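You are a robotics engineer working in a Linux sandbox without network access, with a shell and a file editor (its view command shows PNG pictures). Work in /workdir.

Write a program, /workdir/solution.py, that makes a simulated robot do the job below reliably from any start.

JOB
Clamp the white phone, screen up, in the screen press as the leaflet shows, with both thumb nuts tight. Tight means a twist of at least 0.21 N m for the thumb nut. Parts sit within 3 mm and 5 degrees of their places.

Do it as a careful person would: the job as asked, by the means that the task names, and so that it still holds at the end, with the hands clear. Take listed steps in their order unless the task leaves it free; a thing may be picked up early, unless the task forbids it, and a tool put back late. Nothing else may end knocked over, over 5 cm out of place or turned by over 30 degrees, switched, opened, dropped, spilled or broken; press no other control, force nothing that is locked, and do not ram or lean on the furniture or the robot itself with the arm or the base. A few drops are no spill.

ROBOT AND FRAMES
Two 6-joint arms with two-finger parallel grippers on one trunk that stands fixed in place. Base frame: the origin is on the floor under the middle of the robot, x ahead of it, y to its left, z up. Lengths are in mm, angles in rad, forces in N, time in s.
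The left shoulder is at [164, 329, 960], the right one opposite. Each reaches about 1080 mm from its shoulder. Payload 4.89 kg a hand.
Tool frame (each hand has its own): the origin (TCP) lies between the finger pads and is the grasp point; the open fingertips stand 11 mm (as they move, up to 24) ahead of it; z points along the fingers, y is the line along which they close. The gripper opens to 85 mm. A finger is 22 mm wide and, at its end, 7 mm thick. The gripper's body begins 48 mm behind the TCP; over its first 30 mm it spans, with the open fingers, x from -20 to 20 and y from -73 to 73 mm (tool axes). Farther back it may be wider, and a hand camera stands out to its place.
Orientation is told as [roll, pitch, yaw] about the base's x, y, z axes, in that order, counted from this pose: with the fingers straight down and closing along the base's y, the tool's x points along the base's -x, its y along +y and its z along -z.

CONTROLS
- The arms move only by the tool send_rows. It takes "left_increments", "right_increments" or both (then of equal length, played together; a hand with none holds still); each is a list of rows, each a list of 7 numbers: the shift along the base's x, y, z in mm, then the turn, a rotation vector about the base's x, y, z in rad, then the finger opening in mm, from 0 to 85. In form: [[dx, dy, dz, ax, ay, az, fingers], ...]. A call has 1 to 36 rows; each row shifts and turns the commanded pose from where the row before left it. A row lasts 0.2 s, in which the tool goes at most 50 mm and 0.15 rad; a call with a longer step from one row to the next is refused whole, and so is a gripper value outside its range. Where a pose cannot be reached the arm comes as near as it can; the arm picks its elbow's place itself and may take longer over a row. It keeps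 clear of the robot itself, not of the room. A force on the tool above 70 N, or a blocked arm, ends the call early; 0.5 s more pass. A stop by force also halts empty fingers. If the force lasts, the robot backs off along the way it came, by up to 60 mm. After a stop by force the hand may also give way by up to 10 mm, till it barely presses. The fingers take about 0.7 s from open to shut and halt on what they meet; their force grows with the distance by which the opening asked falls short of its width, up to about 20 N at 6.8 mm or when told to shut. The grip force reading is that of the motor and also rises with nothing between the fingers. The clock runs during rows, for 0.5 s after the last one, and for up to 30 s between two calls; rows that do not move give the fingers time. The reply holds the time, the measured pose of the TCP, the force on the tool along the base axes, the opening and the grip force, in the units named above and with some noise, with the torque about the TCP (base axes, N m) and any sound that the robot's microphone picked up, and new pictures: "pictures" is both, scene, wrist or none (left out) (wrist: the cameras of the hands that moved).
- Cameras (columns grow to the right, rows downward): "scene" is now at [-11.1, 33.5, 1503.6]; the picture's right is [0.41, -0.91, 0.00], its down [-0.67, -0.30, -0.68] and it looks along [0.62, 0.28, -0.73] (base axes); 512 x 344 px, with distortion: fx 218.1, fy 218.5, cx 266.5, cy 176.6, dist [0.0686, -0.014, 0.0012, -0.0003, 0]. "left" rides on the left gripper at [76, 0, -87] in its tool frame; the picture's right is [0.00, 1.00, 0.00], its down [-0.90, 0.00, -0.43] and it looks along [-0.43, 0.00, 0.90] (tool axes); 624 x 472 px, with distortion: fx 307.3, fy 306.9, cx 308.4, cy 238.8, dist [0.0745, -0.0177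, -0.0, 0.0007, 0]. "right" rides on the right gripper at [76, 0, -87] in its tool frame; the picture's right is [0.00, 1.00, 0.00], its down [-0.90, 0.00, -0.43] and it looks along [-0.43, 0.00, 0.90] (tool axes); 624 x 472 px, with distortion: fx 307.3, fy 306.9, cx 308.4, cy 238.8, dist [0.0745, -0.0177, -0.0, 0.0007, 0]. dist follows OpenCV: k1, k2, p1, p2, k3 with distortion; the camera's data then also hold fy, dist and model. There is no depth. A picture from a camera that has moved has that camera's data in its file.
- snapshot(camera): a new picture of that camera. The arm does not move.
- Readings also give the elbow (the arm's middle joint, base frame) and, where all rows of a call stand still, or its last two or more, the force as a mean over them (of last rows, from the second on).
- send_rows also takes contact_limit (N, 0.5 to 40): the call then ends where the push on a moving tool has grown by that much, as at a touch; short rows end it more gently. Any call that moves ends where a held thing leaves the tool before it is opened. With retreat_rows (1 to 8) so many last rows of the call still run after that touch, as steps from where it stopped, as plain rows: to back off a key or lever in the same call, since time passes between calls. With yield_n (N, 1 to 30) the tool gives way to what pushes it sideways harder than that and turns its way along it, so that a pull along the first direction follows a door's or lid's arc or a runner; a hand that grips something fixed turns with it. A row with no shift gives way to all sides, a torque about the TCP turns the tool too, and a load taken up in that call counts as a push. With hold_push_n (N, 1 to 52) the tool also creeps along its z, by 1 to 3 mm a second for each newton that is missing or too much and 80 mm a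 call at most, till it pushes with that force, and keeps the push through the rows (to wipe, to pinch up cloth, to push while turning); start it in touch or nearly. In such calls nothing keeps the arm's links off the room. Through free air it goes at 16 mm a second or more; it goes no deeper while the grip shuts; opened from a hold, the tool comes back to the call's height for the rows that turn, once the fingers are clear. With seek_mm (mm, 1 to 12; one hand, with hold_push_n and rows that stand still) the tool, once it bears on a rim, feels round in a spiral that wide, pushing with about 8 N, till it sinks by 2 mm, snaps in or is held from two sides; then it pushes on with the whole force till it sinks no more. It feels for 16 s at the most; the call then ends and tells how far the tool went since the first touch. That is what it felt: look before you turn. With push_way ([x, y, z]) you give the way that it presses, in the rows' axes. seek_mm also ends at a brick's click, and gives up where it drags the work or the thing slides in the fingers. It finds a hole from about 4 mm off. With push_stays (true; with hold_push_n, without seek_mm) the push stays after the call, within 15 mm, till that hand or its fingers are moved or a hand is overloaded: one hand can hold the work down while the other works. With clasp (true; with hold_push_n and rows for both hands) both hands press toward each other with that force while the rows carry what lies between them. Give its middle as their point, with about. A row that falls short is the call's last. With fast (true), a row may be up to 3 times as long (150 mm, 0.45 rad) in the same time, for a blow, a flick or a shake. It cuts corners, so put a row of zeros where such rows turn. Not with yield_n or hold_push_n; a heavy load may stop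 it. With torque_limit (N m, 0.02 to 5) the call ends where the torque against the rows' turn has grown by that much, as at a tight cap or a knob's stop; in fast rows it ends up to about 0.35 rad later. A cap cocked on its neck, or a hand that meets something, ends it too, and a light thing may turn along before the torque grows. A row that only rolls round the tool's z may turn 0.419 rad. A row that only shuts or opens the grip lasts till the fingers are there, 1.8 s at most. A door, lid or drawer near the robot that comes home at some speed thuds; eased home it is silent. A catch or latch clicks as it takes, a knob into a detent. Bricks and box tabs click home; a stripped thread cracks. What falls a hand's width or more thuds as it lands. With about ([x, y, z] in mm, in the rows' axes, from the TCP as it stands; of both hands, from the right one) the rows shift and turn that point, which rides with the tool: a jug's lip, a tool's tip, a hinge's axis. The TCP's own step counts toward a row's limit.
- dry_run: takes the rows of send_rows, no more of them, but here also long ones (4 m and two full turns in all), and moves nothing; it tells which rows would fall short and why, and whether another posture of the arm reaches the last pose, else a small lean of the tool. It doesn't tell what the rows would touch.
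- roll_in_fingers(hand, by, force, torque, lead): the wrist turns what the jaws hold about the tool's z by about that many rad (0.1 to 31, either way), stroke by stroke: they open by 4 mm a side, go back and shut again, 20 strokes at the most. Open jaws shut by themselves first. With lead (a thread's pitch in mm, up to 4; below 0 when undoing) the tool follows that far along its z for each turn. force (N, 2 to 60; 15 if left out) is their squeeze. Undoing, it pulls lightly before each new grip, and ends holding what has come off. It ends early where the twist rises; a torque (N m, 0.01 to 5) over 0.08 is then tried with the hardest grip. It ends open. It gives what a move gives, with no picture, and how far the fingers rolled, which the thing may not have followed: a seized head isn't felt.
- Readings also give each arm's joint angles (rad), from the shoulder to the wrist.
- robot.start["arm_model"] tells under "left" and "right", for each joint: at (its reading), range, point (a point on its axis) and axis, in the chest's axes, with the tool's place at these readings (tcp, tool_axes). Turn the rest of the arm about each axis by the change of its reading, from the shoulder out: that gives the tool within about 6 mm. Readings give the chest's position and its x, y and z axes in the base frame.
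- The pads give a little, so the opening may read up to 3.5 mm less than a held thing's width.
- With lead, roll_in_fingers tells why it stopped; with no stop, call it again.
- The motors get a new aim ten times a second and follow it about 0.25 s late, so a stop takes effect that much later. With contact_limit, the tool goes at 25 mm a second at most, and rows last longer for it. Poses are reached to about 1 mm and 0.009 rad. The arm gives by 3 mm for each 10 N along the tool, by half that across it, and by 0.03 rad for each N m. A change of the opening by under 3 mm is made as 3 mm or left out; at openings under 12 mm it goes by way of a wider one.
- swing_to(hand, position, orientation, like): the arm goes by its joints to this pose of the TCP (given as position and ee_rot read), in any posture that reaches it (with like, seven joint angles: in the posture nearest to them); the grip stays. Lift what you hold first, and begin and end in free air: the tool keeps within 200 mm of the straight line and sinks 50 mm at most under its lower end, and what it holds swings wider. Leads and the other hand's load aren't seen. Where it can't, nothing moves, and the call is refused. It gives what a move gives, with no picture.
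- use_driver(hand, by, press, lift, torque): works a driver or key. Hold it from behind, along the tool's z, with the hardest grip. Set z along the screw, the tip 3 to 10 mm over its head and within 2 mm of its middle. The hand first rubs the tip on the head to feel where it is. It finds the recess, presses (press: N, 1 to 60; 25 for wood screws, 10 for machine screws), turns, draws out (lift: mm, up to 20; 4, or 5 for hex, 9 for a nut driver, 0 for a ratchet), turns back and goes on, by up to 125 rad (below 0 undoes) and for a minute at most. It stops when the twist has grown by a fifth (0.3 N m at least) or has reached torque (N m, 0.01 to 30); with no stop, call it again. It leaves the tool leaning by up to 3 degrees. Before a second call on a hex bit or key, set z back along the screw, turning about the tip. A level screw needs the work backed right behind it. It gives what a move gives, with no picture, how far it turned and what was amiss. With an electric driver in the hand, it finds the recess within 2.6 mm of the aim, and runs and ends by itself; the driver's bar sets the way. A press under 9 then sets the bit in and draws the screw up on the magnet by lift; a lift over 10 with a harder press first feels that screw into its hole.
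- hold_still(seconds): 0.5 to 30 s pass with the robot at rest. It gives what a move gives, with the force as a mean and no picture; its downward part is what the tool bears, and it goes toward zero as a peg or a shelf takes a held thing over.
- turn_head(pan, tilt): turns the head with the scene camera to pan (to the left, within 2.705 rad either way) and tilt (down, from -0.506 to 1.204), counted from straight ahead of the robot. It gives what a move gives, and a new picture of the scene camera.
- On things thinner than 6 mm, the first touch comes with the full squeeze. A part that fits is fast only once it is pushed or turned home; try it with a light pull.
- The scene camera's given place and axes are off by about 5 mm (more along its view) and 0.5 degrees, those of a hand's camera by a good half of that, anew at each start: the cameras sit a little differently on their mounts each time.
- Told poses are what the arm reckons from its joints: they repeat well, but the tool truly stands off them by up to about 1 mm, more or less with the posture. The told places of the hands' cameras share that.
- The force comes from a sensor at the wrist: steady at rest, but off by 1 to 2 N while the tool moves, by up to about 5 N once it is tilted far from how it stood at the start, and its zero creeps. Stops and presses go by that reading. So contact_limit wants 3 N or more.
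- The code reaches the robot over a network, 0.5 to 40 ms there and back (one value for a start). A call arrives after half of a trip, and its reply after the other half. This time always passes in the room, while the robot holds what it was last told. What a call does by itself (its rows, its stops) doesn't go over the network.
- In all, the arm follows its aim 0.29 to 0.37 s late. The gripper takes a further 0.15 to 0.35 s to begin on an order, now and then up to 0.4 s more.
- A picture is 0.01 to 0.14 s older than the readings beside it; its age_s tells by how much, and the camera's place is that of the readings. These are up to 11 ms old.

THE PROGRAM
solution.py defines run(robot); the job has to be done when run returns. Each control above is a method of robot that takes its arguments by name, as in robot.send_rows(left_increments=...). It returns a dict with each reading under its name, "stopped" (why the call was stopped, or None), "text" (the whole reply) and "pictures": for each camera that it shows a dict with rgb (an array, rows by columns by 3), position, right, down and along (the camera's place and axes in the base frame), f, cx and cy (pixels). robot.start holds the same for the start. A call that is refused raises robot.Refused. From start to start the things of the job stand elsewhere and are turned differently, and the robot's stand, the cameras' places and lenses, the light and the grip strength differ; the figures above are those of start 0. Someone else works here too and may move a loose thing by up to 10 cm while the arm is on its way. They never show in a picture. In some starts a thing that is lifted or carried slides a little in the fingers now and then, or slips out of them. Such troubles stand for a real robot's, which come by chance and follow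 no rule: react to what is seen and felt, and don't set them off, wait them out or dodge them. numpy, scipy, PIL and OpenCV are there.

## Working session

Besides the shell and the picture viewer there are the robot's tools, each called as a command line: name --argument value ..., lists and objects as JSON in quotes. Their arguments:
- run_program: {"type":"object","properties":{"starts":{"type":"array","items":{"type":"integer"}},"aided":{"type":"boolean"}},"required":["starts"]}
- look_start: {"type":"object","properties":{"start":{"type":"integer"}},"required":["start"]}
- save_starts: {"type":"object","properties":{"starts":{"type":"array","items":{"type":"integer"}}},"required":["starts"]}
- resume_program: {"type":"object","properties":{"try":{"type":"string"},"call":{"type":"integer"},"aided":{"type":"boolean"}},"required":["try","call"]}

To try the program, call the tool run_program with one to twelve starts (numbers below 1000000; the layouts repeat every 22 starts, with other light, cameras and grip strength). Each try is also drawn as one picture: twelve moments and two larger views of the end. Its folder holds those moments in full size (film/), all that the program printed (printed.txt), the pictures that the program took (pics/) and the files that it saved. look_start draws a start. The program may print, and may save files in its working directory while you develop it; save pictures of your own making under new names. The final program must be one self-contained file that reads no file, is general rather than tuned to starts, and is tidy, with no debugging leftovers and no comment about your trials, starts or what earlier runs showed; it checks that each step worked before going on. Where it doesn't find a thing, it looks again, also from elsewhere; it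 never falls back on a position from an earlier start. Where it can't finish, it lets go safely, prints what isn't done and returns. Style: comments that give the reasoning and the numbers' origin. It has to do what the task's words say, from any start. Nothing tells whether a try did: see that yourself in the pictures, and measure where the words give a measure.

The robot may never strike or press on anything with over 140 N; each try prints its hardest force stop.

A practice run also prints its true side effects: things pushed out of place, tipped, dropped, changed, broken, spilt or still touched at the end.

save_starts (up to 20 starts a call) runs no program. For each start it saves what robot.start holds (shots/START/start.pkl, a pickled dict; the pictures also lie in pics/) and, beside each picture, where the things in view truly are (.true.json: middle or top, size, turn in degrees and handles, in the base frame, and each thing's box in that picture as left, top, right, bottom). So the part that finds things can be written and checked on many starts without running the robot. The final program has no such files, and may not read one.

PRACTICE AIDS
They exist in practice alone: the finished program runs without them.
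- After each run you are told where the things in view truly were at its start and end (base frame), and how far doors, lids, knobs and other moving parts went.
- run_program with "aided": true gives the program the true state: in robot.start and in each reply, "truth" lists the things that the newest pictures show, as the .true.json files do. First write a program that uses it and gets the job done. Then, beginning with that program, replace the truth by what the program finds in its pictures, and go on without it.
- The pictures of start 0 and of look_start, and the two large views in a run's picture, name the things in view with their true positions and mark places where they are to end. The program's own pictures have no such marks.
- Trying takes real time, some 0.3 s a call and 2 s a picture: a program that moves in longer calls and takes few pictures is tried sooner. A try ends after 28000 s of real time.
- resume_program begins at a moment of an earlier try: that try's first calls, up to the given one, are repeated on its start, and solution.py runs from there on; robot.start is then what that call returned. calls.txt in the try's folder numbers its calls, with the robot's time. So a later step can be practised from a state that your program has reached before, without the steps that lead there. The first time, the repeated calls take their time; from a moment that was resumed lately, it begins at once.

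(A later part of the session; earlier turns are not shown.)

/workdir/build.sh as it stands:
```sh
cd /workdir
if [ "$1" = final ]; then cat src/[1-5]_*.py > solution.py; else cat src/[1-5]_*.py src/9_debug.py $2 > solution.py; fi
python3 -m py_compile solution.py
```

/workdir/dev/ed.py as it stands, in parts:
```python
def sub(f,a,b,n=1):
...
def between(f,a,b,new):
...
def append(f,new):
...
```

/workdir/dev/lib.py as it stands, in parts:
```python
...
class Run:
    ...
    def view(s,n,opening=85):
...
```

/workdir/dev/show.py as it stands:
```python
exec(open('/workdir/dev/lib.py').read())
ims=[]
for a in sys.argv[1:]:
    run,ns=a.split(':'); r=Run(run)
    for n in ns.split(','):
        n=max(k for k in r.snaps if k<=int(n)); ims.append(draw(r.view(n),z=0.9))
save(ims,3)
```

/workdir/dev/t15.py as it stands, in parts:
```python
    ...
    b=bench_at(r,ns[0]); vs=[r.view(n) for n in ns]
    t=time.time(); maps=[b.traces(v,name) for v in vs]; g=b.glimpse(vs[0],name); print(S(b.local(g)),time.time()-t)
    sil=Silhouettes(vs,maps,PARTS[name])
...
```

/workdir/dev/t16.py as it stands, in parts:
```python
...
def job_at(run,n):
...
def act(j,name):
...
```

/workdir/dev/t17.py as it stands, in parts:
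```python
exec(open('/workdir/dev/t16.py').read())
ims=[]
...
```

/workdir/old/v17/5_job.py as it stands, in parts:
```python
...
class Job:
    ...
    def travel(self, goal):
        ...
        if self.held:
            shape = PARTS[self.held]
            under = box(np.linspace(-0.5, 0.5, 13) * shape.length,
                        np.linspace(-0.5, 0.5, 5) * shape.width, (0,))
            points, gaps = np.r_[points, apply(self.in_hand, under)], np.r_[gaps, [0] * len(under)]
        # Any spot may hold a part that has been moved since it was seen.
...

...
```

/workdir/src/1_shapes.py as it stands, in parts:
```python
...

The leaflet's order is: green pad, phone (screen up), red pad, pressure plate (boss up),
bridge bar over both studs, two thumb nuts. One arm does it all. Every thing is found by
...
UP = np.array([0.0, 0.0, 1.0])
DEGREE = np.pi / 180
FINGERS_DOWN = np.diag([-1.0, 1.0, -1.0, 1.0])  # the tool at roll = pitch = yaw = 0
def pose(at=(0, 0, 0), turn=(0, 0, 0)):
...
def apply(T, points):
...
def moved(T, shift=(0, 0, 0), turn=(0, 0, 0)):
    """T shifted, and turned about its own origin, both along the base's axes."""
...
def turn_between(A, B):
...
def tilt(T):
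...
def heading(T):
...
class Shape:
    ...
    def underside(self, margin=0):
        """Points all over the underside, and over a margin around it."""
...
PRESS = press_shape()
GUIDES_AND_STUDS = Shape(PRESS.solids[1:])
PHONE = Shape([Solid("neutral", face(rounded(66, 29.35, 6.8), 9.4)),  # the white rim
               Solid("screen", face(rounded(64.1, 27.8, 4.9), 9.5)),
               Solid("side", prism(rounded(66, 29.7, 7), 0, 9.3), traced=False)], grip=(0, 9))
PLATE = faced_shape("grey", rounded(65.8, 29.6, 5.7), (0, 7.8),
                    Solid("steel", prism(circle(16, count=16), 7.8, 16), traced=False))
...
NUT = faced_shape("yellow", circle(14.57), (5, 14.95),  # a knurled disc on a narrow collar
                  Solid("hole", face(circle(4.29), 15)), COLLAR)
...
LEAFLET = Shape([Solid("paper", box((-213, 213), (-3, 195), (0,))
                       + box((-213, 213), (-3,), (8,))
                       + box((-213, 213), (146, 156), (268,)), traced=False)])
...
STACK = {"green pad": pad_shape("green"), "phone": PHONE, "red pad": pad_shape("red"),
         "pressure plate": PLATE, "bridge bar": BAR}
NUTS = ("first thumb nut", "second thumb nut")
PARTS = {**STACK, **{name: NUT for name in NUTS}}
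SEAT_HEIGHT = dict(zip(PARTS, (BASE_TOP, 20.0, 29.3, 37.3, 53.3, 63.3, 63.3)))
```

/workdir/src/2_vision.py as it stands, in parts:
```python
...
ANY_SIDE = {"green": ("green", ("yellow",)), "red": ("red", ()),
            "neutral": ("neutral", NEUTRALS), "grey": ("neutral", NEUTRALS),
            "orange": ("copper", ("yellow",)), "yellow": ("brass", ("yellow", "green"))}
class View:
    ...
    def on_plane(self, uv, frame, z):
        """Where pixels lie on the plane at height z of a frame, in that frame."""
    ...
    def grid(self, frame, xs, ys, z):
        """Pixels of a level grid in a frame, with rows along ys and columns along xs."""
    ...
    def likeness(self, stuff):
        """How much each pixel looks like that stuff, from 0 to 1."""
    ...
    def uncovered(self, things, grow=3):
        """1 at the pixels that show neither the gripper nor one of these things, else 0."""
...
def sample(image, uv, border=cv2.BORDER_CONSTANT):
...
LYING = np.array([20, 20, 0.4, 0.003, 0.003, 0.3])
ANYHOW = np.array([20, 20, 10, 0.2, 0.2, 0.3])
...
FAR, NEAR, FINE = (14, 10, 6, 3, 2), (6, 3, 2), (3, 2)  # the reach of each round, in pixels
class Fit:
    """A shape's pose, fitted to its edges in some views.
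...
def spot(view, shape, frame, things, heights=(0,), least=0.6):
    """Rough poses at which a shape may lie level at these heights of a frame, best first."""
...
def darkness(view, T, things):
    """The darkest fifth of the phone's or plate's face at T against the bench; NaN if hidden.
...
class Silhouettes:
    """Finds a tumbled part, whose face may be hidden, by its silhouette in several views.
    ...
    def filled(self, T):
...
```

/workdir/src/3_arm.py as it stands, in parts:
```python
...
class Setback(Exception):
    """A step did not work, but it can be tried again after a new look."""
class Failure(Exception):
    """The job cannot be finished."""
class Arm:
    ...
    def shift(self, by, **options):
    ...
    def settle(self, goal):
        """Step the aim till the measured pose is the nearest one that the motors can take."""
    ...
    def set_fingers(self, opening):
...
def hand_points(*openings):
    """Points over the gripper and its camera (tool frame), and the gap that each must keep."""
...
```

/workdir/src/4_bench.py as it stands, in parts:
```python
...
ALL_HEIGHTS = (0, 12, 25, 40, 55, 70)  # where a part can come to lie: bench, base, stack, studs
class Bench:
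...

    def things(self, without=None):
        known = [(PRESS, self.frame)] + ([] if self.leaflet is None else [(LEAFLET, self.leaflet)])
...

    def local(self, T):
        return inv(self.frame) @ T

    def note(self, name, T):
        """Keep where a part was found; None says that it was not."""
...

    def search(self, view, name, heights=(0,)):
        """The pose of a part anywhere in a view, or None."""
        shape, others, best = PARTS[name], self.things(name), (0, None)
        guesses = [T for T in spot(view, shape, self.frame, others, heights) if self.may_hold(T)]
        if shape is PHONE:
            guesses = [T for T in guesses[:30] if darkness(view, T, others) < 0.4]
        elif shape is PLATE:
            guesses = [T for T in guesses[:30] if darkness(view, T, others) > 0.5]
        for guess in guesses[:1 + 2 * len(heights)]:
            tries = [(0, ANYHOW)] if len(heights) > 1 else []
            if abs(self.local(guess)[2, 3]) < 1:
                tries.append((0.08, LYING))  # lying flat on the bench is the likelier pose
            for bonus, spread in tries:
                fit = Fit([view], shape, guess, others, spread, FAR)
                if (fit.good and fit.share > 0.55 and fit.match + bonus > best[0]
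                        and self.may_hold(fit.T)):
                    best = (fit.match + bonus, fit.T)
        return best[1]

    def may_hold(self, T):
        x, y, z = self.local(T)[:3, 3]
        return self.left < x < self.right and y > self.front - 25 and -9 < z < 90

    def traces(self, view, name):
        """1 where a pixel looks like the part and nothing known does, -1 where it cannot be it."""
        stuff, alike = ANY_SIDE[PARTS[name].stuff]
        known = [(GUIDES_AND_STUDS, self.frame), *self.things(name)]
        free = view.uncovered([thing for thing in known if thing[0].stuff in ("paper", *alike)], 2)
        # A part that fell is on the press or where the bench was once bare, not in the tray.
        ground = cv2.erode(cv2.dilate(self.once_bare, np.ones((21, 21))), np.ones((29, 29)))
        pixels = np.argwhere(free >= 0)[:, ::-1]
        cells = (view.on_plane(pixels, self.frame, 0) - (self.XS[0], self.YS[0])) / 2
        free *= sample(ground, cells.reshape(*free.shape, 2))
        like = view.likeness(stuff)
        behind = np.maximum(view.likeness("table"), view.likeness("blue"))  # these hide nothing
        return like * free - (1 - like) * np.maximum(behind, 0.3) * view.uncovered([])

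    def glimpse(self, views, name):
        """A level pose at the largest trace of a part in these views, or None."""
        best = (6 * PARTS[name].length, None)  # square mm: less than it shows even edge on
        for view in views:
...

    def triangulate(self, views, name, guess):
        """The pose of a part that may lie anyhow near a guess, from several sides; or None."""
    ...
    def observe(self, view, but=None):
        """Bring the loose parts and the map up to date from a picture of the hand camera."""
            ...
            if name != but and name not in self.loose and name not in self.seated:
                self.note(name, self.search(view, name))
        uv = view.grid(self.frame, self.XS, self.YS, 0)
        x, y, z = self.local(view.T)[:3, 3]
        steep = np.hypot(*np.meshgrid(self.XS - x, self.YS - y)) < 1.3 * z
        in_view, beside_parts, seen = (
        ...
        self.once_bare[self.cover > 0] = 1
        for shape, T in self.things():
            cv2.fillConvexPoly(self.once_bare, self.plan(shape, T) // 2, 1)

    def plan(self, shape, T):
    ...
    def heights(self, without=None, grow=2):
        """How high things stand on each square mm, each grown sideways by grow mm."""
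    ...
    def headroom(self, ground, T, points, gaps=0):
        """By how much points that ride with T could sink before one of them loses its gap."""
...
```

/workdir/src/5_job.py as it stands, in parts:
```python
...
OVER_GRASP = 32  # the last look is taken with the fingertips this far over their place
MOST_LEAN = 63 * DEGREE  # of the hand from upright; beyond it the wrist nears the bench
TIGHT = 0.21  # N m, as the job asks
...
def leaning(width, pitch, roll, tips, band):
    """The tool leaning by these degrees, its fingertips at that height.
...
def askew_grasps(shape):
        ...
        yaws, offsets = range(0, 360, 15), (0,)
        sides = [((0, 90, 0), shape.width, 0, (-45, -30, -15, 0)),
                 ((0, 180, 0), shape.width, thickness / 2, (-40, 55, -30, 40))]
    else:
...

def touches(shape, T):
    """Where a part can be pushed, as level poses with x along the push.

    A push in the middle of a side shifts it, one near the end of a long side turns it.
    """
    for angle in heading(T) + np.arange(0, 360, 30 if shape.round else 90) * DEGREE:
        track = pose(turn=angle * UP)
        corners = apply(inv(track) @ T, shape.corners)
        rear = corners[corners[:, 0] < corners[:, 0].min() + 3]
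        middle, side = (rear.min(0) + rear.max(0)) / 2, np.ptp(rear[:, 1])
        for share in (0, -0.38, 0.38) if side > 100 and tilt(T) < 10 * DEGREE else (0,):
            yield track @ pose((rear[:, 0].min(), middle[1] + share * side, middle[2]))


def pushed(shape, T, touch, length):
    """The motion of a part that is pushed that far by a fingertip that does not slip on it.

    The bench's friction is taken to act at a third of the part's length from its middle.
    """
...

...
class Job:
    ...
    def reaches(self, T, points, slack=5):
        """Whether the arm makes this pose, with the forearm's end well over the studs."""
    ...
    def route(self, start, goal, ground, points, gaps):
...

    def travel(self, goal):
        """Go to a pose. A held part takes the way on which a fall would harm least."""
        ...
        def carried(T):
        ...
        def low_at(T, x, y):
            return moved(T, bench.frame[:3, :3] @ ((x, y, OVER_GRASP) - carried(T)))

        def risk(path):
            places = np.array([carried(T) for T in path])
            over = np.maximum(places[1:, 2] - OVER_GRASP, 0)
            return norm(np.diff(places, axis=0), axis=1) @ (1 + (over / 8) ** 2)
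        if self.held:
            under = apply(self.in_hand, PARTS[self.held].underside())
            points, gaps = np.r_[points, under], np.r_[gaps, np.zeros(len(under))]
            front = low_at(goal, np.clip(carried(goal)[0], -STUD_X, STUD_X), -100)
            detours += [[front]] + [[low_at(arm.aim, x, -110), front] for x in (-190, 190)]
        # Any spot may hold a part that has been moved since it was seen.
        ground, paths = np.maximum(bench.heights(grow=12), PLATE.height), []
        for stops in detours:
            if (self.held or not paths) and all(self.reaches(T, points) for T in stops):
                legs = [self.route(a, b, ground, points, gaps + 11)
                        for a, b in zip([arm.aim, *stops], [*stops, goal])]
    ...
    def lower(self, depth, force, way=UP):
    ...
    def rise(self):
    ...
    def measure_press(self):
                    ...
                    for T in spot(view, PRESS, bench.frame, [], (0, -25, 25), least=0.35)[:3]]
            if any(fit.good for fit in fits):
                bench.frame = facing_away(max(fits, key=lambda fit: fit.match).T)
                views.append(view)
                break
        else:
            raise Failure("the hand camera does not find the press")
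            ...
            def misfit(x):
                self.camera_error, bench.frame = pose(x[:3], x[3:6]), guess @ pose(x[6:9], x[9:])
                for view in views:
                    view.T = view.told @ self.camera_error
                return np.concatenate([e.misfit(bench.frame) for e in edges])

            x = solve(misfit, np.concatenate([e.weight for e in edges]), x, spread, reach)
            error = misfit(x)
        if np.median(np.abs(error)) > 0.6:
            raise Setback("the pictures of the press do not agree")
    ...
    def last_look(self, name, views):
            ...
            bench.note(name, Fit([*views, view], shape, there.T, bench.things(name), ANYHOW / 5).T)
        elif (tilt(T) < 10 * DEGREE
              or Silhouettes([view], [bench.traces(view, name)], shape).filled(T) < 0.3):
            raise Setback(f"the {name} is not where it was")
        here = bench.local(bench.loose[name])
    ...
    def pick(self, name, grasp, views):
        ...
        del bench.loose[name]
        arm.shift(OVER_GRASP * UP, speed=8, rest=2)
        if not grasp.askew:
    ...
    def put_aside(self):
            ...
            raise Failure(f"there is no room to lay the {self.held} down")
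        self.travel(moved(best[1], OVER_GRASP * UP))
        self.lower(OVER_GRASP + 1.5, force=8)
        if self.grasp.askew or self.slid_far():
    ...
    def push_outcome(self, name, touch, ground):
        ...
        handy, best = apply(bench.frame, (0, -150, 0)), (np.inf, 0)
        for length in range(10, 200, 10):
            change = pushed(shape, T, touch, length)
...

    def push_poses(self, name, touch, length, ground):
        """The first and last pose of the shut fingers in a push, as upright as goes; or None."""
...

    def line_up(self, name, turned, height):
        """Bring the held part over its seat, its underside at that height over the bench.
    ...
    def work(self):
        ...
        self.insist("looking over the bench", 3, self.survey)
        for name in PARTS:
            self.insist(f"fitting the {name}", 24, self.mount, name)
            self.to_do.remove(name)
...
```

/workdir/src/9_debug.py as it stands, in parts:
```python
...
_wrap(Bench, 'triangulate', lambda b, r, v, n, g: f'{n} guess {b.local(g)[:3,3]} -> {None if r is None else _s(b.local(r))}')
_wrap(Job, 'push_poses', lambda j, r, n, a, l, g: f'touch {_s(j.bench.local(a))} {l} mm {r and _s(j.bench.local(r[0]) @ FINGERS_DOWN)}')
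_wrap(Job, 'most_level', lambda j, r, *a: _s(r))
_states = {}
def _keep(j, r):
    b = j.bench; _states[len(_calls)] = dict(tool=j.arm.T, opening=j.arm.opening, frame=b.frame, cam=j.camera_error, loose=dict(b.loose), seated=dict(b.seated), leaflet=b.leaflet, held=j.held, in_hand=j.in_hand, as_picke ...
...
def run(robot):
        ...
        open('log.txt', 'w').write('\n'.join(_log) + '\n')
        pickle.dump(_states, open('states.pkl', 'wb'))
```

```bash
cd /workdir && mkdir -p old/v18 && cp src/*.py old/v18/ && cat dev/ed.py && for s in 17 1; do echo == $s; awk '/DROP (first|second)/{p=1} p' runs/018_start$s/log.txt | grep  "DROP\|locate\|!!\|nudge" | cut -c1-170 | head -24; done
```

```text
def sub(f,a,b,n=1):
    f='/workdir/src/'+f; s=open(f).read(); assert s.count(a)>=1,(f,a); assert n!=1 or s.count(a)==1,(f,a,s.count(a)); open(f,'w').write(s.replace(a,b))
def between(f,a,b,new):
    f='/workdir/src/'+f; s=open(f).read(); i=s.index(a); j=s.index(b,i) if b else len(s); open(f,'w').write(s[:i]+new+s[j:])
def append(f,new):
    open('/workdir/src/'+f,'a').write(new)
== 17
== 1
 703.2 #333 DROP first thumb nut [-116.76    0.2    85.02] [ -0.1  -0.1 -33.4]
 708.8 #336 !! travel practice drop
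 733.1 #346 locate first thumb nut [874.69 -74.09 755.19] [178.5  -0.8   9.7] local [-141.11    5.31   15.07] [178.5  -0.8 100.1]
 790.1 #367 locate first thumb nut [783.68  -8.01 753.8 ] [  93.    -0.  -168.8] local [-206.51  -86.18   13.67] [ 93.    0.  -78.4]
 844.2 #389 locate first thumb nut [788.07   2.24 739.95] [  1.1   0.2 -90.4] local [-216.8   -81.87   -0.17] [1.1 0.2 0. ]
 893.2 #415 locate first thumb nut [ 868.96 -125.2   809.52] [  0.    0.  -90.4] local [-89.95  -0.04  69.4 ] [0. 0. 0.]
 896.8 #417 locate second thumb nut [ 738.92 -170.48  742.21] [  0.4   0.3 -90.4] local [ -43.71 -129.74    2.08] [0.4 0.3 0. ]
 911.3 #428 DROP second thumb nut [ 90.05 -34.55  83.75] [ -0.    0.  -15.7]
 919.5 #431 !! travel practice drop
 944.1 #441 locate second thumb nut [ 836.89 -303.72  752.23] [  2.4   1.  -90.4] local [ 88.8  -30.79  12.11] [2.4 1.  0. ]
 970.9 #449 nudge ('second thumb nut',) done 
 997.3 #458 locate second thumb nut [ 836.2  -303.86  752.44] [  0.   -0.6 115.1] local [ 88.94 -31.47  12.31] [   0.    -0.6 -154.5]
1024.6 #466 nudge ('second thumb nut',) done 
1050.9 #475 locate second thumb nut [ 836.63 -303.66  752.29] [ -1.2  -0.9 101.5] local [ 88.74 -31.04  12.17] [  -1.2   -0.9 -168.1]
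1074.8 #483 nudge ('second thumb nut',) done 
1097.9 #491 locate second thumb nut [ 836.72 -303.78  752.44] [  2.1   0.9 -90.4] local [ 88.86 -30.96  12.32] [2.2 0.9 0. ]
1124.5 #499 nudge ('second thumb nut',) done 
1150.6 #508 locate second thumb nut [ 836.84 -303.71  752.35] [  1.8   1.1 -90.4] local [ 88.79 -30.84  12.23] [1.8 1.1 0. ]
1178.7 #517 nudge ('second thumb nut',) done 
1204.6 #526 locate second thumb nut [ 836.79 -303.71  752.33] [  1.8   0.9 -90.4] local [ 88.79 -30.88  12.2 ] [1.8 0.9 0. ]
1232.7 #535 nudge ('second thumb nut',) done 
1258.9 #544 locate second thumb nut [ 836.15 -303.87  752.42] [  0.   -0.8 102.3] local [ 88.95 -31.52  12.3 ] [   0.    -0.8 -167.2]
1258.9 #544 !! nudge there is no room to take or to push the second thumb nut
1272.0 #548 locate second thumb nut [ 836.07 -303.94  753.6 ] [ -0.7  -0.6 102.3] local [ 89.02 -31.61  13.48] [  -0.7   -0.6 -167.2]
```

```bash
cd /workdir && awk '/mount ..bridge bar.,. done True/{p=1} p' runs/018_start17/log.txt | grep  "DROP\|locate\|!!\|nudge\|pick" | cut -c1-190 | head -24; grep "measure_press" runs/018_start17/log.txt | cut -c1-200; python3 dev/show.py 018_start17:454,456,459; grep -h "left the tool" runs/01[5-8]_start*/log.txt | grep send_rows | wc -l
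```

```text
 809.8 #342 locate first thumb nut [ 945.48 -157.23  741.14] [  0.3   0.  -90.1] local [-57.38  77.32   0.96] [0.3 0.  0. ]
 824.7 #353 pick first thumb nut exact=False askew=False cost 4.5 w 29.1 stance [5. 1. 7.] grasp [ 1.91  0.05 25.59] [  0.1  -4.8 179.9] open 28.8 slack 22 side 237
 827.6 #354 !! travel stopped in row 8 (right hand): the held thing left the tool; the commanded pose is now the measured one
 849.9 #363 locate first thumb nut [1015.76 -191.02  753.52] [ 91.2   0.  113.3] local [-23.73 147.67  13.35] [  91.2    0.  -156.6]
 876.3 #372 nudge ('first thumb nut',) done 
 900.3 #380 locate first thumb nut [1012.42 -183.72  753.07] [ 91.    0.  112.4] local [-31.03 144.31  12.9 ] [  91.     0.  -157.4]
 922.1 #388 nudge ('first thumb nut',) done 
 943.0 #396 locate first thumb nut [1012.17 -186.44  752.9 ] [ 90.4   0.  113. ] local [-28.3  144.07  12.73] [  90.4    0.  -156.8]
 967.7 #404 nudge ('first thumb nut',) done 
 990.1 #412 locate first thumb nut [1020.01 -177.39  748.57] [ 90.4  -0.  124. ] local [-37.37 151.89   8.39] [  90.4   -0.  -145.8]
1011.8 #420 nudge ('first thumb nut',) done 
1032.1 #428 locate first thumb nut [1017.63 -171.74  752.26] [ 89.8   0.  132.4] local [-43.02 149.5   12.08] [  89.8    0.  -137.5]
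1053.1 #435 nudge ('first thumb nut',) done 
1073.4 #443 locate first thumb nut [1020.43 -179.49  752.62] [ 90.6   0.  138.2] local [-35.27 152.31  12.44] [  90.6   -0.  -131.7]
1096.9 #451 nudge ('first thumb nut',) done 
1153.5 #470 !! travel the arm fell short
1298.5 #528 !! locate the first thumb nut is not to be found
  36.2 #13  measure_press press [ 868.04 -214.44  740.18] [ -0.   -0.  -90.1] leaflet [-22. 180.   0.] [0.  0.  4.5] edges -2000 376.0 -272.0 cam [2.92 0.48 0.55] [-0.2 -0.2  0.3]
27
```

View /workdir/view/a.png

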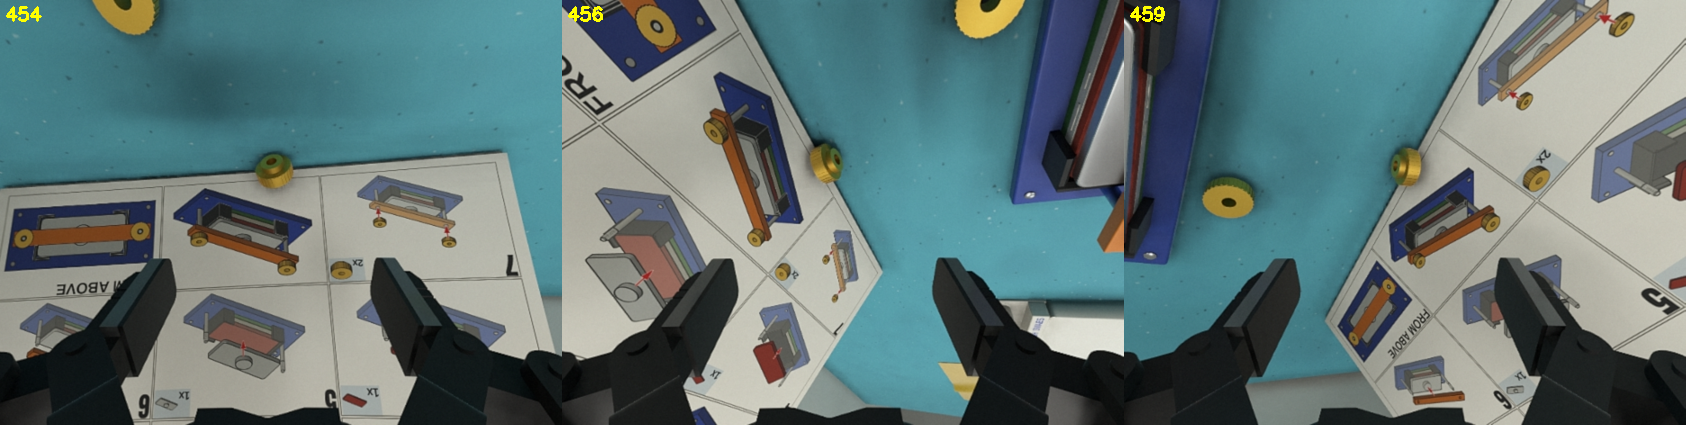

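```bash
cd /workdir && cat > dev/slips.py <<'E'
import glob,re,sys
for f in sorted(glob.glob('/workdir/runs/'+sys.argv[1]+'_start*/log.txt')):
    L=open(f).read().split('\n'); pk=None; drop=-99
    for i,l in enumerate(L):
        w=l.split()
        if len(w)>2 and w[2]=='pick': pk=l
        if 'DROP' in l: drop=float(w[0])
        if len(w)>2 and w[2]=='!!' and ('left the tool' in l or 'left the fingers' in l or 'slid far' in l) and float(w[0])-drop>20:
            before=[x for x in L[:i] if ' locate ' in x and '!!' not in x][-1]
            after=([x for x in L[i:] if ' locate ' in x]+['local none'])[0]
            name=re.search(r'locate ([a-z ]+)',before)[1]
            print(f.split('/')[-2],w[1],name[:10],w[3],'slid' if 'slid' in l else '',f'+{float(w[0])-float(pk.split()[0]) if pk else 0:.0f}s',re.sub(' +',' ',before.split('local')[-1].split(']')[0]),'->',re.sub(' +',' ',after.split('local')[-1])[-50:])
E
python3 dev/slips.py '01[0-8]'; cat runs/01[0-8]_start*/log.txt | awk '$3=="pick"' | wc -l
```

```text
016_start0 #143 red pad  travel  +13s  [ 37.15 -111.58 -0.61 ->  [ 13.96 -97.07 0.05] [ 0. -0. -0.5]
016_start0 #480 bridge bar pick  +77s  [12.45 94.84 0.27 ->  [12.22 99.51 0.11] [ -3.7 0.3 177.5]
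016_start1 #242 first thum pick  +219s  [-90.17 -2.65 69.04 -> 7 !! locate the first thumb nut is not to be found
016_start11 #43 green pad  travel  +4s  [ 119.91 -133.94 0.3  ->  [ 12.15 -73.38 6.5 ] [11. -1.2 7.8]
016_start11 #107 red pad  travel  +11s  [211.04 -15.59 -0.28 ->  [ 88.43 -97.48 10.5 ] [ 8.3 -5.8 155.8]
016_start4 #218 first thum pick  +220s  [-90.04 -2.63 69.  -> 3 !! locate the first thumb nut is not to be found
016_start7 #224 bridge bar line_up slid +22s  [108.04 93.93 0.13 ->  [108.19 93.47 0.21] [ 1.2 0. -0. ]
016_start7 #338 bridge bar line_up slid +35s  [108.24 93.72 -0.09 ->  [108.62 94.06 0.16] [ 0.8 -0.1 -0. ]
016_start7 #446 bridge bar line_up slid +28s  [108.62 93.6 0.16 ->  [108.42 93.75 0.06] [ 0.6 -0.3 0.1]
016_start7 #493 bridge bar line_up slid +27s  [108.42 93.75 0.06 ->  [108.51 93.65 0.21] [ 0.8 -0.1 0.1]
016_start7 #534 bridge bar line_up slid +21s  [108.51 93.65 0.21 ->  [144.48 70.21 0.42] [ 1.5 -0.5 -15.1]
017_start12 #217 second thu travel  +4s  [-87.33 63.81 0.49 ->  [-156.09 -52.57 0.03] [0. 0. 0.]
017_start18 #68 phone  travel  +2s  [-145.97 -105.96 0.7  ->  [-103.55 -75.59 7.42] [-12.5 0.8 154.5]
017_start18 #158 bridge bar pick  +44s  [ 13.51 -233.03 0.05 ->  [ 12.85 -243. 0.02] [ 0. 0. 175.4]
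017_start18 #345 first thum travel  +2s  [-142.99 -2.07 0.68 ->  [ -87.16 -236.84 0.23] [0.1 0. 0. ]
017_start6 #30 green pad  travel  +4s  [-181.63 37.51 -0.3  ->  [-81.11 51.12 20.79] [-46.9 0. 20.6]
018_start10 #54 green pad  travel  +4s  [ -87.45 -101.67 13.07 ->  [ 1.17 -30.43 40.18] [-6.4 -0.1 0.4]
018_start10 #100 phone  pick  +42s  [-206.47 -114.07 -0.3  ->  [-206.95 -114.28 0.1 ] [ -1.3 0.2 -179.1]
018_start10 #320 bridge bar pick  +42s  [ -75.71 -189.75 -0.17 ->  [ -75.73 -191.98 -0.08] [ -1.9 0.1 179.2]
018_start11 #135 phone  pick  +61s  [ 4.78 -67.52 7.57 ->  [ 4.59 -71.2 7.24] [12.7 -0.1 0. ]
018_start17 #262 pressure p pick  +64s  [ -2.04 -70.04 6.64 ->  [ -1.22 -74.06 6.04] [12.1 0.2 -1.7]
018_start17 #354 first thum travel  +3s  [-57.38 77.32 0.96 ->  [-23.73 147.67 13.35] [ 91.2 0. -156.6]
018_start19 #96 phone  pick  +44s  [-180.52 -106.29 -0.25 ->  [-179.61 -105.97 0.43] [ -0.9 -0. 171.8]
018_start4 #249 first thum travel  +3s  [-30.95 97.94 0.66 ->  [-15.62 66.85 15.02] [178.5 0.7 3.2]
307
```

```bash
cd /workdir && ls dev; grep -l "def run" dev/*.py; for f in dev/x_res*.py dev/mkres*; do echo "## $f"; cat $f; done 2>/dev/null | head -60
```

```text
ba.py
base.py
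cal.pkl
cal10.pkl
cam.py
col.py
dims.pkl
dims.py
dims2.py
ed.py
lib.py
misc.py
mont.py
reach.py
show.py
slips.py
t1.py
t10.py
t11.py
t12.py
t13.py
t14.py
t14b.py
t15.py
t16.py
t17.py
t18.py
t19.py
t2.py
t3.py
t4.py
t5.py
t6.py
t7.py
t8.py
t9.py
tri.py
wall.py
x1.py
x_drop.py
x_dry.py
xh.py
dev/x_dry.py
## dev/x_res*.py
## dev/mkres*
```

```bash
cd /workdir && cat > /tmp/e1.py <<'E'
exec(open('/workdir/dev/ed.py').read())
B,J='4_bench.py','5_job.py'
between(B,'    def search(self','    def glimpse(', '''    def search(self, view, name, heights=(0,)):
        """The pose of a part that lies about level anywhere in a view, or None."""
        shape, others, best = PARTS[name], self.things(name), (0, None)
        beneath = [PRESS, *map(STACK.get, self.seated)] if any(heights) else []
        hiding = [thing for thing in others if thing[0] not in beneath]
        guesses = [T for T in spot(view, shape, self.frame, hiding, heights)
                   if self.may_hold(name, moved(T, 7 * UP))]
        if shape is PHONE:
            guesses = [T for T in guesses[:30] if darkness(view, T, hiding) < 0.4]
        elif shape is PLATE:
            guesses = [T for T in guesses[:30] if darkness(view, T, hiding) > 0.5]
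        for guess in guesses[:1 + 2 * len(heights)]:
            tries = [(0, ANYHOW)] if any(heights) else []
            if abs(self.local(guess)[2, 3]) < 1:
                tries.append((0.08, LYING))  # lying flat on the bench is the likelier pose
            for bonus, spread in tries:
                fit = Fit([view], shape, guess, others, spread, FAR)
                if (fit.good and fit.share > 0.55 and fit.match + bonus > best[0]
                        and self.may_hold(name, fit.T)):
                    best = (fit.match + bonus, fit.T)
        return best[1]

    def may_hold(self, name, T):
        """Whether a part can lie there: on the bench, and not sunk into the press or its stack."""
        shape, here = PARTS[name], self.local(T)
        x, y, z = apply(here, shape.middle)
        stack_top = SEAT_HEIGHT[list(STACK)[min(len(self.seated), 3)]]
        xs, ys, zs = apply(here, shape.underside()).T
        sunk = (np.abs(xs) < 60) & (np.abs(ys) < 24) & (zs < stack_top - 5)
        return self.left < x < self.right and y > self.front - 25 and -5 < z < 99 and not sunk.any()

    def traces(self, view, name):
        """1 where a pixel looks like the part and nothing known does, -1 where it cannot be it."""
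        stuff, alike = ANY_SIDE[PARTS[name].stuff]
        known = [thing for thing in [(GUIDES_AND_STUDS, self.frame), *self.things(name)]
                 if thing[0].stuff in alike]
        if self.leaflet is not None:  # its lowest 25 mm show no nut
            known.append((LEAFLET, self.leaflet @ pose((0, 12, 22) if name in NUTS else 0)))
        free = view.uncovered(known, 2)
        # A part that fell is on the press or where the bench was once bare, not in the tray.
        ground = cv2.erode(cv2.dilate(self.once_bare, np.ones((21, 21))), np.ones((29, 29)))
        pixels = np.argwhere(free >= 0)[:, ::-1]
        for height in (0, self.STRANGER_HEIGHT):
            cells = (view.on_plane(pixels, self.frame, height) - (self.XS[0], self.YS[0])) / 2
            free *= sample(ground, cells.reshape(*free.shape, 2))
        like = view.likeness(stuff)
        behind = np.maximum(view.likeness("table"), view.likeness("blue"))  # these hide nothing
        return like * free - (1 - like) * np.maximum(behind, 0.3) * view.uncovered([])

''')
sub(B,'''        if any(fit.good for fit in fits):
            return max(fits, key=lambda fit: fit.good * fit.match).T
        T = max(tumbled, key=silhouettes.sums)
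        return T if silhouettes.filled(T) > 0.5 else None
''','''        fits = [fit for fit in fits if fit.good and self.may_hold(name, fit.T)]
        if fits:
            return max(fits, key=lambda fit: fit.match + 0.2 * fit.share).T
        T = max(tumbled, key=silhouettes.sums)
        return T if silhouettes.filled(T) > 0.5 and self.may_hold(name, T) else None
''')
sub(B,'''                self.note(name, self.search(view, name))
''','''                self.note(name, self.search(view, name))
                if name in self.loose:
                    cv2.fillConvexPoly(self.once_bare, self.plan(PARTS[name], self.loose[name]) // 2, 1)
''')
sub(B,'''        for shape, T in self.things():
            cv2.fillConvexPoly(self.once_bare, self.plan(shape, T) // 2, 1)
''','''        for shape, T in self.fixtures() + [(PARTS[name], T) for name, T in found.items()]:
            cv2.fillConvexPoly(self.once_bare, self.plan(shape, T) // 2, 1)
''')
between(B,'''        for name in PARTS:
            if name != but and name not in self.loose''','''        uv = view.grid(self.frame, self.XS, self.YS, 0)
        x, y, z''','''        found = {}
        for name in PARTS:
            if name != but and name not in self.loose and name not in self.seated:
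                T = self.search(view, name)
                if T is not None:
                    self.loose[name] = found[name] = T
''')
between(B,'    def things(self','    def local(','''    def fixtures(self):
        return [(PRESS, self.frame)] + ([] if self.leaflet is None else [(LEAFLET, self.leaflet)])

    def things(self, without=None):
        parts = {**self.loose, **self.seated}
        return self.fixtures() + [(PARTS[name], T) for name, T in parts.items() if name != without]

''')

# grasps
sub(J,'''        sides = [((0, 90, 0), shape.width, 0, (-45, -30, -15, 0)),
                 ((0, 180, 0), shape.width, thickness / 2, (-40, 55, -30, 40))]''',
'''        sides = [((0, 90, 0), shape.width, 0, (-45, -30, -15, 0, 15, 30, 45)),
                 ((0, 180, 0), shape.width, thickness / 2, (-40, 55, -30, 40, -20, 20, -10, 0))]''')
between(J,'def touches(','def pushed(','''def touches(shape, T):
    """Where the shut fingers can move a part: a level pose with x along the way, and if on top.

    A push in the middle of a side shifts it, one near the end of a long side turns it. Where
    no finger fits behind it, it can be dragged by its top.
    """
    for angle in heading(T) + np.arange(0, 360, 30 if shape.round else 90) * DEGREE:
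        track = pose(turn=angle * UP)
        corners = apply(inv(track) @ T, shape.corners)
        rear = corners[corners[:, 0] < corners[:, 0].min() + 3]
        middle, side = (rear.min(0) + rear.max(0)) / 2, np.ptp(rear[:, 1])
        for share in (0, -0.38, 0.38) if side > 100 and tilt(T) < 10 * DEGREE else (0,):
            yield track @ pose((rear[:, 0].min(), middle[1] + share * side, middle[2])), False
        top = corners[corners[:, 2] > corners[:, 2].max() - 3]
        yield track @ pose((*(top.min(0) + top.max(0))[:2] / 2, top[:, 2].max())), True


''')
sub(J,'''    def travel(self, goal):''','''    def carry_height(self):
        """A nut rolls far if it falls, so it skims the bench, which the other parts have left."""
        return 7 if self.held in NUTS else OVER_GRASP

    def travel(self, goal):''')
sub(J,'((x, y, OVER_GRASP) - carried(T))','((x, y, self.carry_height()) - carried(T))')
sub(J,'places[1:, 2] - OVER_GRASP, 0)','places[1:, 2] - self.carry_height(), 0)')
sub(J,'''            under = apply(self.in_hand, PARTS[self.held].underside())
            points, gaps = np.r_[points, under], np.r_[gaps, np.zeros(len(under))]
''','''            shape = PARTS[self.held]
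            part = apply(self.in_hand, np.r_[shape.underside(), shape.corners[::3]])
            points, gaps = np.r_[points, part], np.r_[gaps, np.zeros(len(part))]
''')
sub(J,'''        # Any spot may hold a part that has been moved since it was seen.
        ground, paths = np.maximum(bench.heights(grow=12), PLATE.height), []
''','''        ground, paths = bench.heights(grow=12), []
        if self.held in NUTS:
            ground[ground == 0] = self.carry_height() - CLEARANCE - 1
        else:  # any spot may hold a part that has been moved since it was seen
            ground = np.maximum(ground, PLATE.height)
''')
sub(J,'self.route(a, b, ground, points, gaps + 11)','self.route(a, b, ground, points, gaps + CLEARANCE)')
sub(J,'MOST_LEAN = 63','CLEARANCE = 11  # over all that the hand passes on its way\nMOST_LEAN = 63')
sub(J,'''        elif (tilt(T) < 10 * DEGREE
              or Silhouettes([view], [bench.traces(view, name)], shape).filled(T) < 0.3):
''','''        elif (tilt(T) < 10 * DEGREE and there.share > 0.3  # or else the press may just hide it
              or Silhouettes([view], [bench.traces(view, name)], shape).filled(T) < -0.45):
''')
sub(J,'arm.shift(OVER_GRASP * UP, speed=8, rest=2)','arm.shift(self.carry_height() * UP, speed=8, rest=2)')
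sub(J,'''        self.travel(moved(best[1], OVER_GRASP * UP))
        self.lower(OVER_GRASP + 1.5, force=8)''','''        self.travel(moved(best[1], self.carry_height() * UP))
        self.lower(self.carry_height() + 3, force=8)''')
sub(J,'for length in range(10, 200, 10):','for length in range(20, 200, 10):')
between(J,'    def push_poses(','    def line_up(','''    def push_poses(self, name, touch, on_top, length, ground):
        """The first and last pose of the shut fingers in a push, as upright as goes; or None."""
        bench, (points, gaps) = self.bench, hand_points(0)
        top = apply(inv(touch) @ bench.loose[name], PARTS[name].corners)[:, 2].max()
        tips = 0 if on_top else max(1.5 - bench.local(touch)[2, 3], -8)
        band = (tips - 1, tips + (2 if on_top else 9))
        leans = itertools.product(range(-40, 41, 10), range(-30, 31, 10), (180, 0, 90, 270))
        for pitch, roll, yaw in sorted(leans, key=lambda lean: abs(lean[0]) + 1.5 * abs(lean[1])):
            T = pose(turn=yaw * DEGREE * UP) @ leaning(0, pitch, roll, tips, band)
            hand = apply(T, points)
            meets = 0 if on_top else -hand[hand[:, 2] < top + 4, 0].max()
            path = [touch @ moved(T, (meets + x, 0, 0))
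                    for x in range(0 if on_top else -5, length + 1, 5)]
            lift = max(0, -min(bench.headroom(ground, at, points, gaps) for at in path))
            ends = [moved(at, lift * UP) for at in (path[0], path[-1])]
            if tips + lift < 1 and all(self.reaches(moved(at, z * UP), points)
                                       for at in ends for z in (0, OVER_GRASP)):
                return ends
        return None

    def nudge(self, name):
        """Push, turn or drag a part that the fingers cannot get around to where they can."""
        arm, bench, shape = self.arm, self.bench, PARTS[name]
        ground, T, plans = bench.heights(name), bench.loose[name], []
        for touch, on_top in touches(shape, T):
            cost, length = self.push_outcome(name, touch, ground)
            ends = length and self.push_poses(name, touch, on_top, length, ground)
            if ends:
                tried = sum(norm(ends[1][:3, 3] - place) < 10 for place in self.pushes)
                topples = not shape.round and T[:3, 2] @ touch[:3, 0] > 0.5  # by its raised edge
                cost += 200 * topples + 400 * tried + on_top * (150 if shape is NUT else 500)
                plans.append((cost, touch, on_top, *ends))
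        if not plans:
            raise Setback(f"there is no room to take or to push the {name}")
        _, touch, on_top, first, last = min(plans, key=lambda plan: plan[0])
        self.pushes.append(last[:3, 3])
        self.upset.add(name)
        arm.set_fingers(0)
        self.travel(moved(first, OVER_GRASP * UP))
        arm.settle(moved(first, OVER_GRASP * UP))
        self.lower(arm.T[2, 3] - first[2, 3] + 6 * on_top, force=7)
        if arm.T[2, 3] > first[2, 3] + 3:
            raise Setback(f"the fingers met something by the {name}")
        if on_top:
            arm.shift(-2 * UP)  # the arm gives by that much under 7 N
        arm.shift((last - first)[:3, 3], speed=5, contact_limit=12)
        bench.note(name, pushed(shape, T, touch, norm((arm.T - first)[:3, 3]) - 5) @ T)
        if not on_top:
            arm.shift(-4 * touch[:3, 0])
        self.rise()

''')
sub(J,'''        for view in views:
            bench.observe(view, but=name)
        return views
''','''        for view in views:
            bench.observe(view, but=name)
        if shape is PHONE and name in bench.loose and all(
                darkness(view, bench.loose[name], []) > 0.6 for view in views):
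            raise Failure("the phone has fallen on its face")
        return views
''')
sub('9_debug.py',"lambda j, r, n, a, l, g: f'touch {_s(j.bench.local(a))} {l} mm {r and _s(j.bench.local(r[0]) @ FINGERS_DOWN)}')","lambda j, r, n, a, t, l, g: r and f'touch {_s(j.bench.local(a))} top={t} {l} mm {_s(j.bench.local(r[0]) @ FINGERS_DOWN)}')")
sub('9_debug.py',"_states = {}\n",'''_states = {}; _drift = []
_wrap(Arm, 'follow', lambda a, r, *x, **k: _drift.append((len(_calls), (a.aim - a.T)[:3, 3], turn_between(a.T, a.aim))))
''')
sub('9_debug.py',"        pickle.dump(_states, open('states.pkl', 'wb'))","        pickle.dump(_states, open('states.pkl', 'wb')); pickle.dump((_calls, _drift), open('calls.pkl', 'wb'))")
E
python3 /tmp/e1.py && sh build.sh && python3 dev/t16.py go 2>&1 | cut -c1-200
```

```text
<string>:945: RuntimeWarning: Mean of empty slice.
numpy/_core/_methods.py:136: RuntimeWarning: invalid value encountered in divide
  ret = um.true_divide(
<string>:883: RuntimeWarning: invalid value encountered in cast
green pad at [-205.86   74.03   -0.19] [-0.12 -0.01 24.87]
  pushed to [-191.17   60.89   -0.19] [-0.12 -0.01 48.37] tool [-248.44   49.99   60.04] [  0.   -30.   114.87]
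   t 2.8
green pad at [-191.17   60.89   -0.19] [-0.12 -0.01 48.37]
  grasp 7.0 False False 59.4 [-2.52  0.   23.42] [  0. -30.   0.] tool [-192.88   59.04   23.23] [ -0.14 -30.01  48.43]
  laid [ -36.  -110.    -3.4] [ -0.     0.   168.36] stance [ 6. 29. 78.]
   t 1.5
green pad at [-184.29   48.45   -0.16] [-0.13  0.02 29.33]
  pushed to [-175.21   42.23   -0.16] [-0.13  0.01 40.64] tool [-236.18   41.26   60.09] [ -0.   -20.01 119.33]
   t 2.8
green pad at [-175.21   42.23   -0.16] [-0.13  0.01 40.64]
  grasp 1.5 True False 59.4 [-1.79  0.   22.7 ] [  0. -15.   0.] tool [-176.59   41.11   22.53] [ -0.13 -14.99  40.67]
  laid [108.  -98.   -3.4] [-0.    0.   25.64] stance [  6. -14. -66.]
   t 1.7
green pad at [-81.11  51.12  20.79] [-46.92   0.    20.63]
  pushed to [-183.93   12.08   20.76] [-46.92   0.    20.9 ] tool [-109.43   43.74   71.93] [ 0.   -0.01 20.63]
   t 0.9
green pad at [  0. -57.  21.] [45.  0.  0.]
  grasp 14.9 False True 57.5 [ 0.    3.34 11.51] [ 24.   0. 180.] tool [ -0.   -62.77  31.5 ] [-21.   0. 180.]
  laid [   0.  -110.     8.6] [18.  0. -0.] stance [-6.  1. 85.]
   t 1.8
green pad at [ 0. 57. 21.] [-45.   0.   0.]
  grasp 13.8 False True 8 [ -0.  -39.4   4. ] [-90.   0. 180.] tool [-0.   31.97 51.69] [-45.   0. 180.]
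  laid [ 276.   -158.     13.33] [ -34.    0. -105.] stance [-25. -52. -31.]
   t 2.9
green pad at [  0. -48.  26.] [62.  0.  0.]
  pushed to [-179.94  -47.02   25.97] [62.    0.   -0.85] tool [-95.1  -51.71  76.24] [ 0.01 -0.01 -0.  ]
   t 1.2
green pad at [ 0.  -0.  26.5] [29.  0.  0.]
  grasp 7.5 False False 59.4 [ 0.    1.06 22.71] [  3.5   0.  180. ] tool [  0.   -10.09  46.88] [-25.5   0.  180. ]
  laid [  0.  -98.   -3.4] [ 0. -0. -0.] stance [-3.  0. 85.]
   t 0.6
green pad at [ 0.  -0.  26.5] [-29.   0.   0.]
  grasp 12.9 False True 59.8 [ 1.67 -2.72 16.81] [ -12.18   -9.78 -177.9 ] tool [ 1.67  5.77 42.52] [ 17.25  -9.56 177.05]
  laid [   0.   -110.      5.13] [-4.58 -3.88 -0.5 ] stance [ 8.  6. 86.]
   t 0.8
green pad at [10.  0. 27.] [ -0. -13.  -0.]
  grasp 0.0 True False 59.4 [ 0.    0.   20.51] [  0.   0. 180.] tool [ 5.39  0.   46.98] [  0.  13. 180.]
  laid [  0.  -98.   -3.4] [ 0.  0. -0.] stance [-0.  0. 84.]
   t 0.5
green pad at [  0. -20.  41.] [0. 0. 4.]
  grasp 0.0 True False 59.4 [ 0.    0.   20.51] [  0.   0. 180.] tool [  0.   -20.    61.51] [   0.    0. -176.]
  laid [  0.  -98.   -3.4] [ 0. -0.  4.] stance [-0.  0. 88.]
   t 0.4
first thumb nut at [-90. -90.  15.] [180.   0.   0.]
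  grasp 9.8 False True 29.1 [  5.36   5.36 -11.56] [-180.   40. -135.] tool [-84.64 -95.36  26.56] [  0. -40. 135.]
  laid [-108.   -206.     13.03] [  0. -78.  -0.] stance [ -9.  62. -80.]
   t 1.3
first thumb nut at [-90.  -90.   14.3] [90.  0. 30.]
  grasp 10.2 False True 29.1 [ 0.   17.34 16.33] [ 0. 60. 90.] tool [ -81.84 -104.14   31.64] [  0. -30. 120.]
  laid [ -96.   -170.      1.49] [  0.  14. 165.] stance [  14.   44. -109.]
   t 1.0
first thumb nut at [-90.  70.  15.] [180.   0.   0.]
  grasp 10.8 False True 29.1 [  1.64   6.13 -12.34] [-180.   30. -105.] tool [-88.36  63.87  27.34] [  0. -30. 105.]
  laid [-228.    -38.     12.12] [  0. -88.  15.] stance [-17.  61. -70.]
   t 1.3
first thumb nut at [-95. -30.  27.] [180.   0.   0.]
  pushed to [-126.84   -6.83   27.  ] [-180.      0.    -16.68] tool [-61.79 -55.56  65.91] [-33.7  -25.67  76.11]
   t 3.1
first thumb nut at [-95. -30.  12.] [-0.  0. -0.]
  pushed to [-126.84   -6.83   12.  ] [  0.     0.   -16.68] tool [-13.13 -99.25  78.45] [ 25.43 -37.16 -46.02]
   t 3.6
first thumb nut at [95.  30.  26.3] [90.  0.  0.]
  pushed to [122.84  18.48  26.3 ] [89.99 -0.   42.64] tool [55.87 43.18 81.17] [ -31.56  -17.22 -109.69]
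   t 4.2
bridge bar at [   0. -200.   12.] [90.  0.  0.]
  grasp 13.8 False True 9.9 [ 0.   21.58  4.95] [ 90.   0. 180.] tool [   0.   -204.95   33.58] [  0.   0. 180.]
  laid [   0.   -170.      9.11] [56.  0. -0.] stance [-34.   3.  86.]
   t 1.1
```

```bash
cd /workdir && cat > /tmp/e2.py <<'E'
exec(open('/workdir/dev/ed.py').read())
B,J='4_bench.py','5_job.py'
sub(J,'(2 if on_top else 9)','(5 if on_top else 9)')
sub(J,'''            meets = 0 if''','''            if hand[gaps > 1, 2].min() < top + 5:  # only the fingers may meet the part
                continue
            meets = 0 if''')
E
python3 /tmp/e2.py; cat > dev/t20.py <<'E'
exec(open('/workdir/dev/t16.py').read())
for run,n,name in (('018_start1',441,1),('018_start10',579,1),('018_start20',345,0),('018_start17',363,0),('018_start4',259,0)):
    j=job_at(run,n); nm=NUTS[name]; r=j.r; k=r.snaps.index(n)
    if run!='018_start10': j.bench.loose[nm]=r.states[r.snaps[k+1]]['loose'][nm] if 0 else j.bench.triangulate([r.view(m) for m in r.snaps[k-2:k+1]],nm,j.bench.glimpse([r.view(n)],nm))
    act(j,nm)
for run,n,nm in (('018_start17',459,NUTS[0]),('018_start11',247,'pressure plate'),('018_start14',242,'pressure plate'),('018_start19',240,'pressure plate')):
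    j=job_at(run,n); r=j.r; k=r.snaps.index(n); b=j.bench; vs=[r.view(m) for m in r.snaps[k-2:k+1]]
    g=b.search(vs[0],nm,ALL_HEIGHTS); print(run,'search',g is not None and S(b.local(g)))
    if g is None: g=b.glimpse(vs,nm); print(' glimpse',S(b.local(g)))
    b.loose[nm]=b.triangulate(vs,nm,g); act(j,nm)
E
python3 dev/t20.py 2>&1 | cut -c1-200
```

```text
second thumb nut at [ 88.84 -31.55  11.99] [   1.05   -1.16 -177.15]
  pushed to [ 90.13 -57.51  11.99] [   1.05   -1.16 -178.75] tool [ 90.62 -61.22  75.63] [-0.   -0.   92.85]
   t 2.4
second thumb nut at [ 98.65 -30.22  27.92] [ 151.12    0.   -113.4 ]
  grasp 13.5 False True 29.1 [ -2.34   4.05 -17.84] [180.  30. -60.] tool [104.23 -30.08  45.5 ] [-14.02  -4.34 -49.14]
  laid [ -12.   -110.     13.98] [  0.   -88.    -5.22] stance [-14.  61. -74.]
   t 1.5
first thumb nut at [-82.54  83.21  15.13] [179.24   0.46 -40.37]
  grasp 11.8 False True 29.1 [  4.04   2.34 -12.33] [ 180.   20. -150.] tool [-80.79  78.87  27.46] [  0.94 -20.02 109.31]
  laid [ -36.   -110.     13.51] [-180.    -82.    169.63] stance [  1.  62. -91.]
   t 1.8
first thumb nut at [-23.73 148.06  13.75] [  93.53    0.   -155.15]
  grasp 13.8 False True 29.1 [ 5.26 19.65  4.73] [ 180.   60. -105.] tool [-31.   151.23  33.07] [ 16.62  25.39 -56.92]
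  laid [ -36.   -110.      6.71] [  0.   -58.    -4.21] stance [-10.  62. -79.]
   t 1.3
first thumb nut at [-15.72  66.71  14.99] [179.11  -0.68 100.62]
  grasp 11.8 False True 29.1 [ -4.51  -1.21 -12.33] [180.  20.  15.] tool [-16.24  61.87  27.25] [ -0.73 -20.88  85.87]
  laid [-156.   -110.     13.51] [-180.    -82.   -169.39] stance [-18.  60. -70.]
   t 2.0
018_start17 search False
 glimpse [-39.79 170.6   20.  ] [ 0.  0. -0.]
first thumb nut at [-40.1  186.79  21.59] [166.5    0.     7.66]
   there is no room to take or to push the first thumb nut
   t 1.5
018_start11 search [-1.42 -4.57 43.76] [3.13 1.52 0.62]
pressure plate at [ 0.58 -0.58 37.33] [-0.35 -0.07 -0.23]
  grasp 0.0 True False 59.2 [ 0.    0.   20.54] [  0.   0. 180.] tool [ 0.56 -0.45 57.87] [  0.35   0.07 179.77]
  laid [144. -86.  -3.] [-0.    0.   14.77] stance [ -0.   0. 114.]
   t 1.1
018_start14 search [ 0.27 -3.89 38.96] [-3.69  0.   -0.75]
pressure plate at [ 0.16 -3.84 38.79] [-3.55 -0.15 -0.63]
  grasp 0.0 True False 59.2 [ 0.    0.   20.54] [  0.   0. 180.] tool [ 0.12 -2.57 59.29] [  3.55   0.15 179.37]
  laid [  12. -110.   -3.] [-0.    0.   -0.64] stance [ 0. -0. 85.]
   t 0.5
018_start19 search [  1.14 -19.2   39.62] [-5.18  0.27  0.58]
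pressure plate at [  1.1  -19.37  39.74] [-5.29  0.07  0.45]
  grasp 0.0 True False 59.2 [ 0.    0.   20.54] [0. 0. 0.] tool [  1.11 -17.47  60.2 ] [-5.29  0.07  0.45]
  laid [-192.  -26.   -3.] [ 0.   -0.    0.46] stance [   0.    0. -101.]
   t 1.1
```

```bash
cd /workdir && sed -i 's/g=b.glimpse(vs\[0\],name)/g=b.glimpse(vs,name)/' dev/t15.py && python3 dev/t15.py 018_start17 first 454 456 459
```

```text
[-39.79 170.6   20.  ] [ 0.  0. -0.] 0.6026480197906494
[-41.92 192.12  11.85] [80.87  0.   13.97] (2854.69543102663, 3871.0) 1.0 | [-41.1  191.1   10.11] [81.75 -0.18 12.79] 0.90625 0.5496305430018509
[-41.82 192.14  12.35] [84.4   0.   14.43] (2853.9243098618463, 3757.0) 1.5 | [-41.57 191.23  10.62] [83.42 -0.09 13.56] 0.890625 0.5711695716784273
[-37.3  172.53  13.9 ] [  90.95    0.   -167.41] (2900.4675956605934, 3690.0) 1.5 | [-37.3  172.53  13.9 ] [  90.95    0.   -167.41] 0.0 0.0
```

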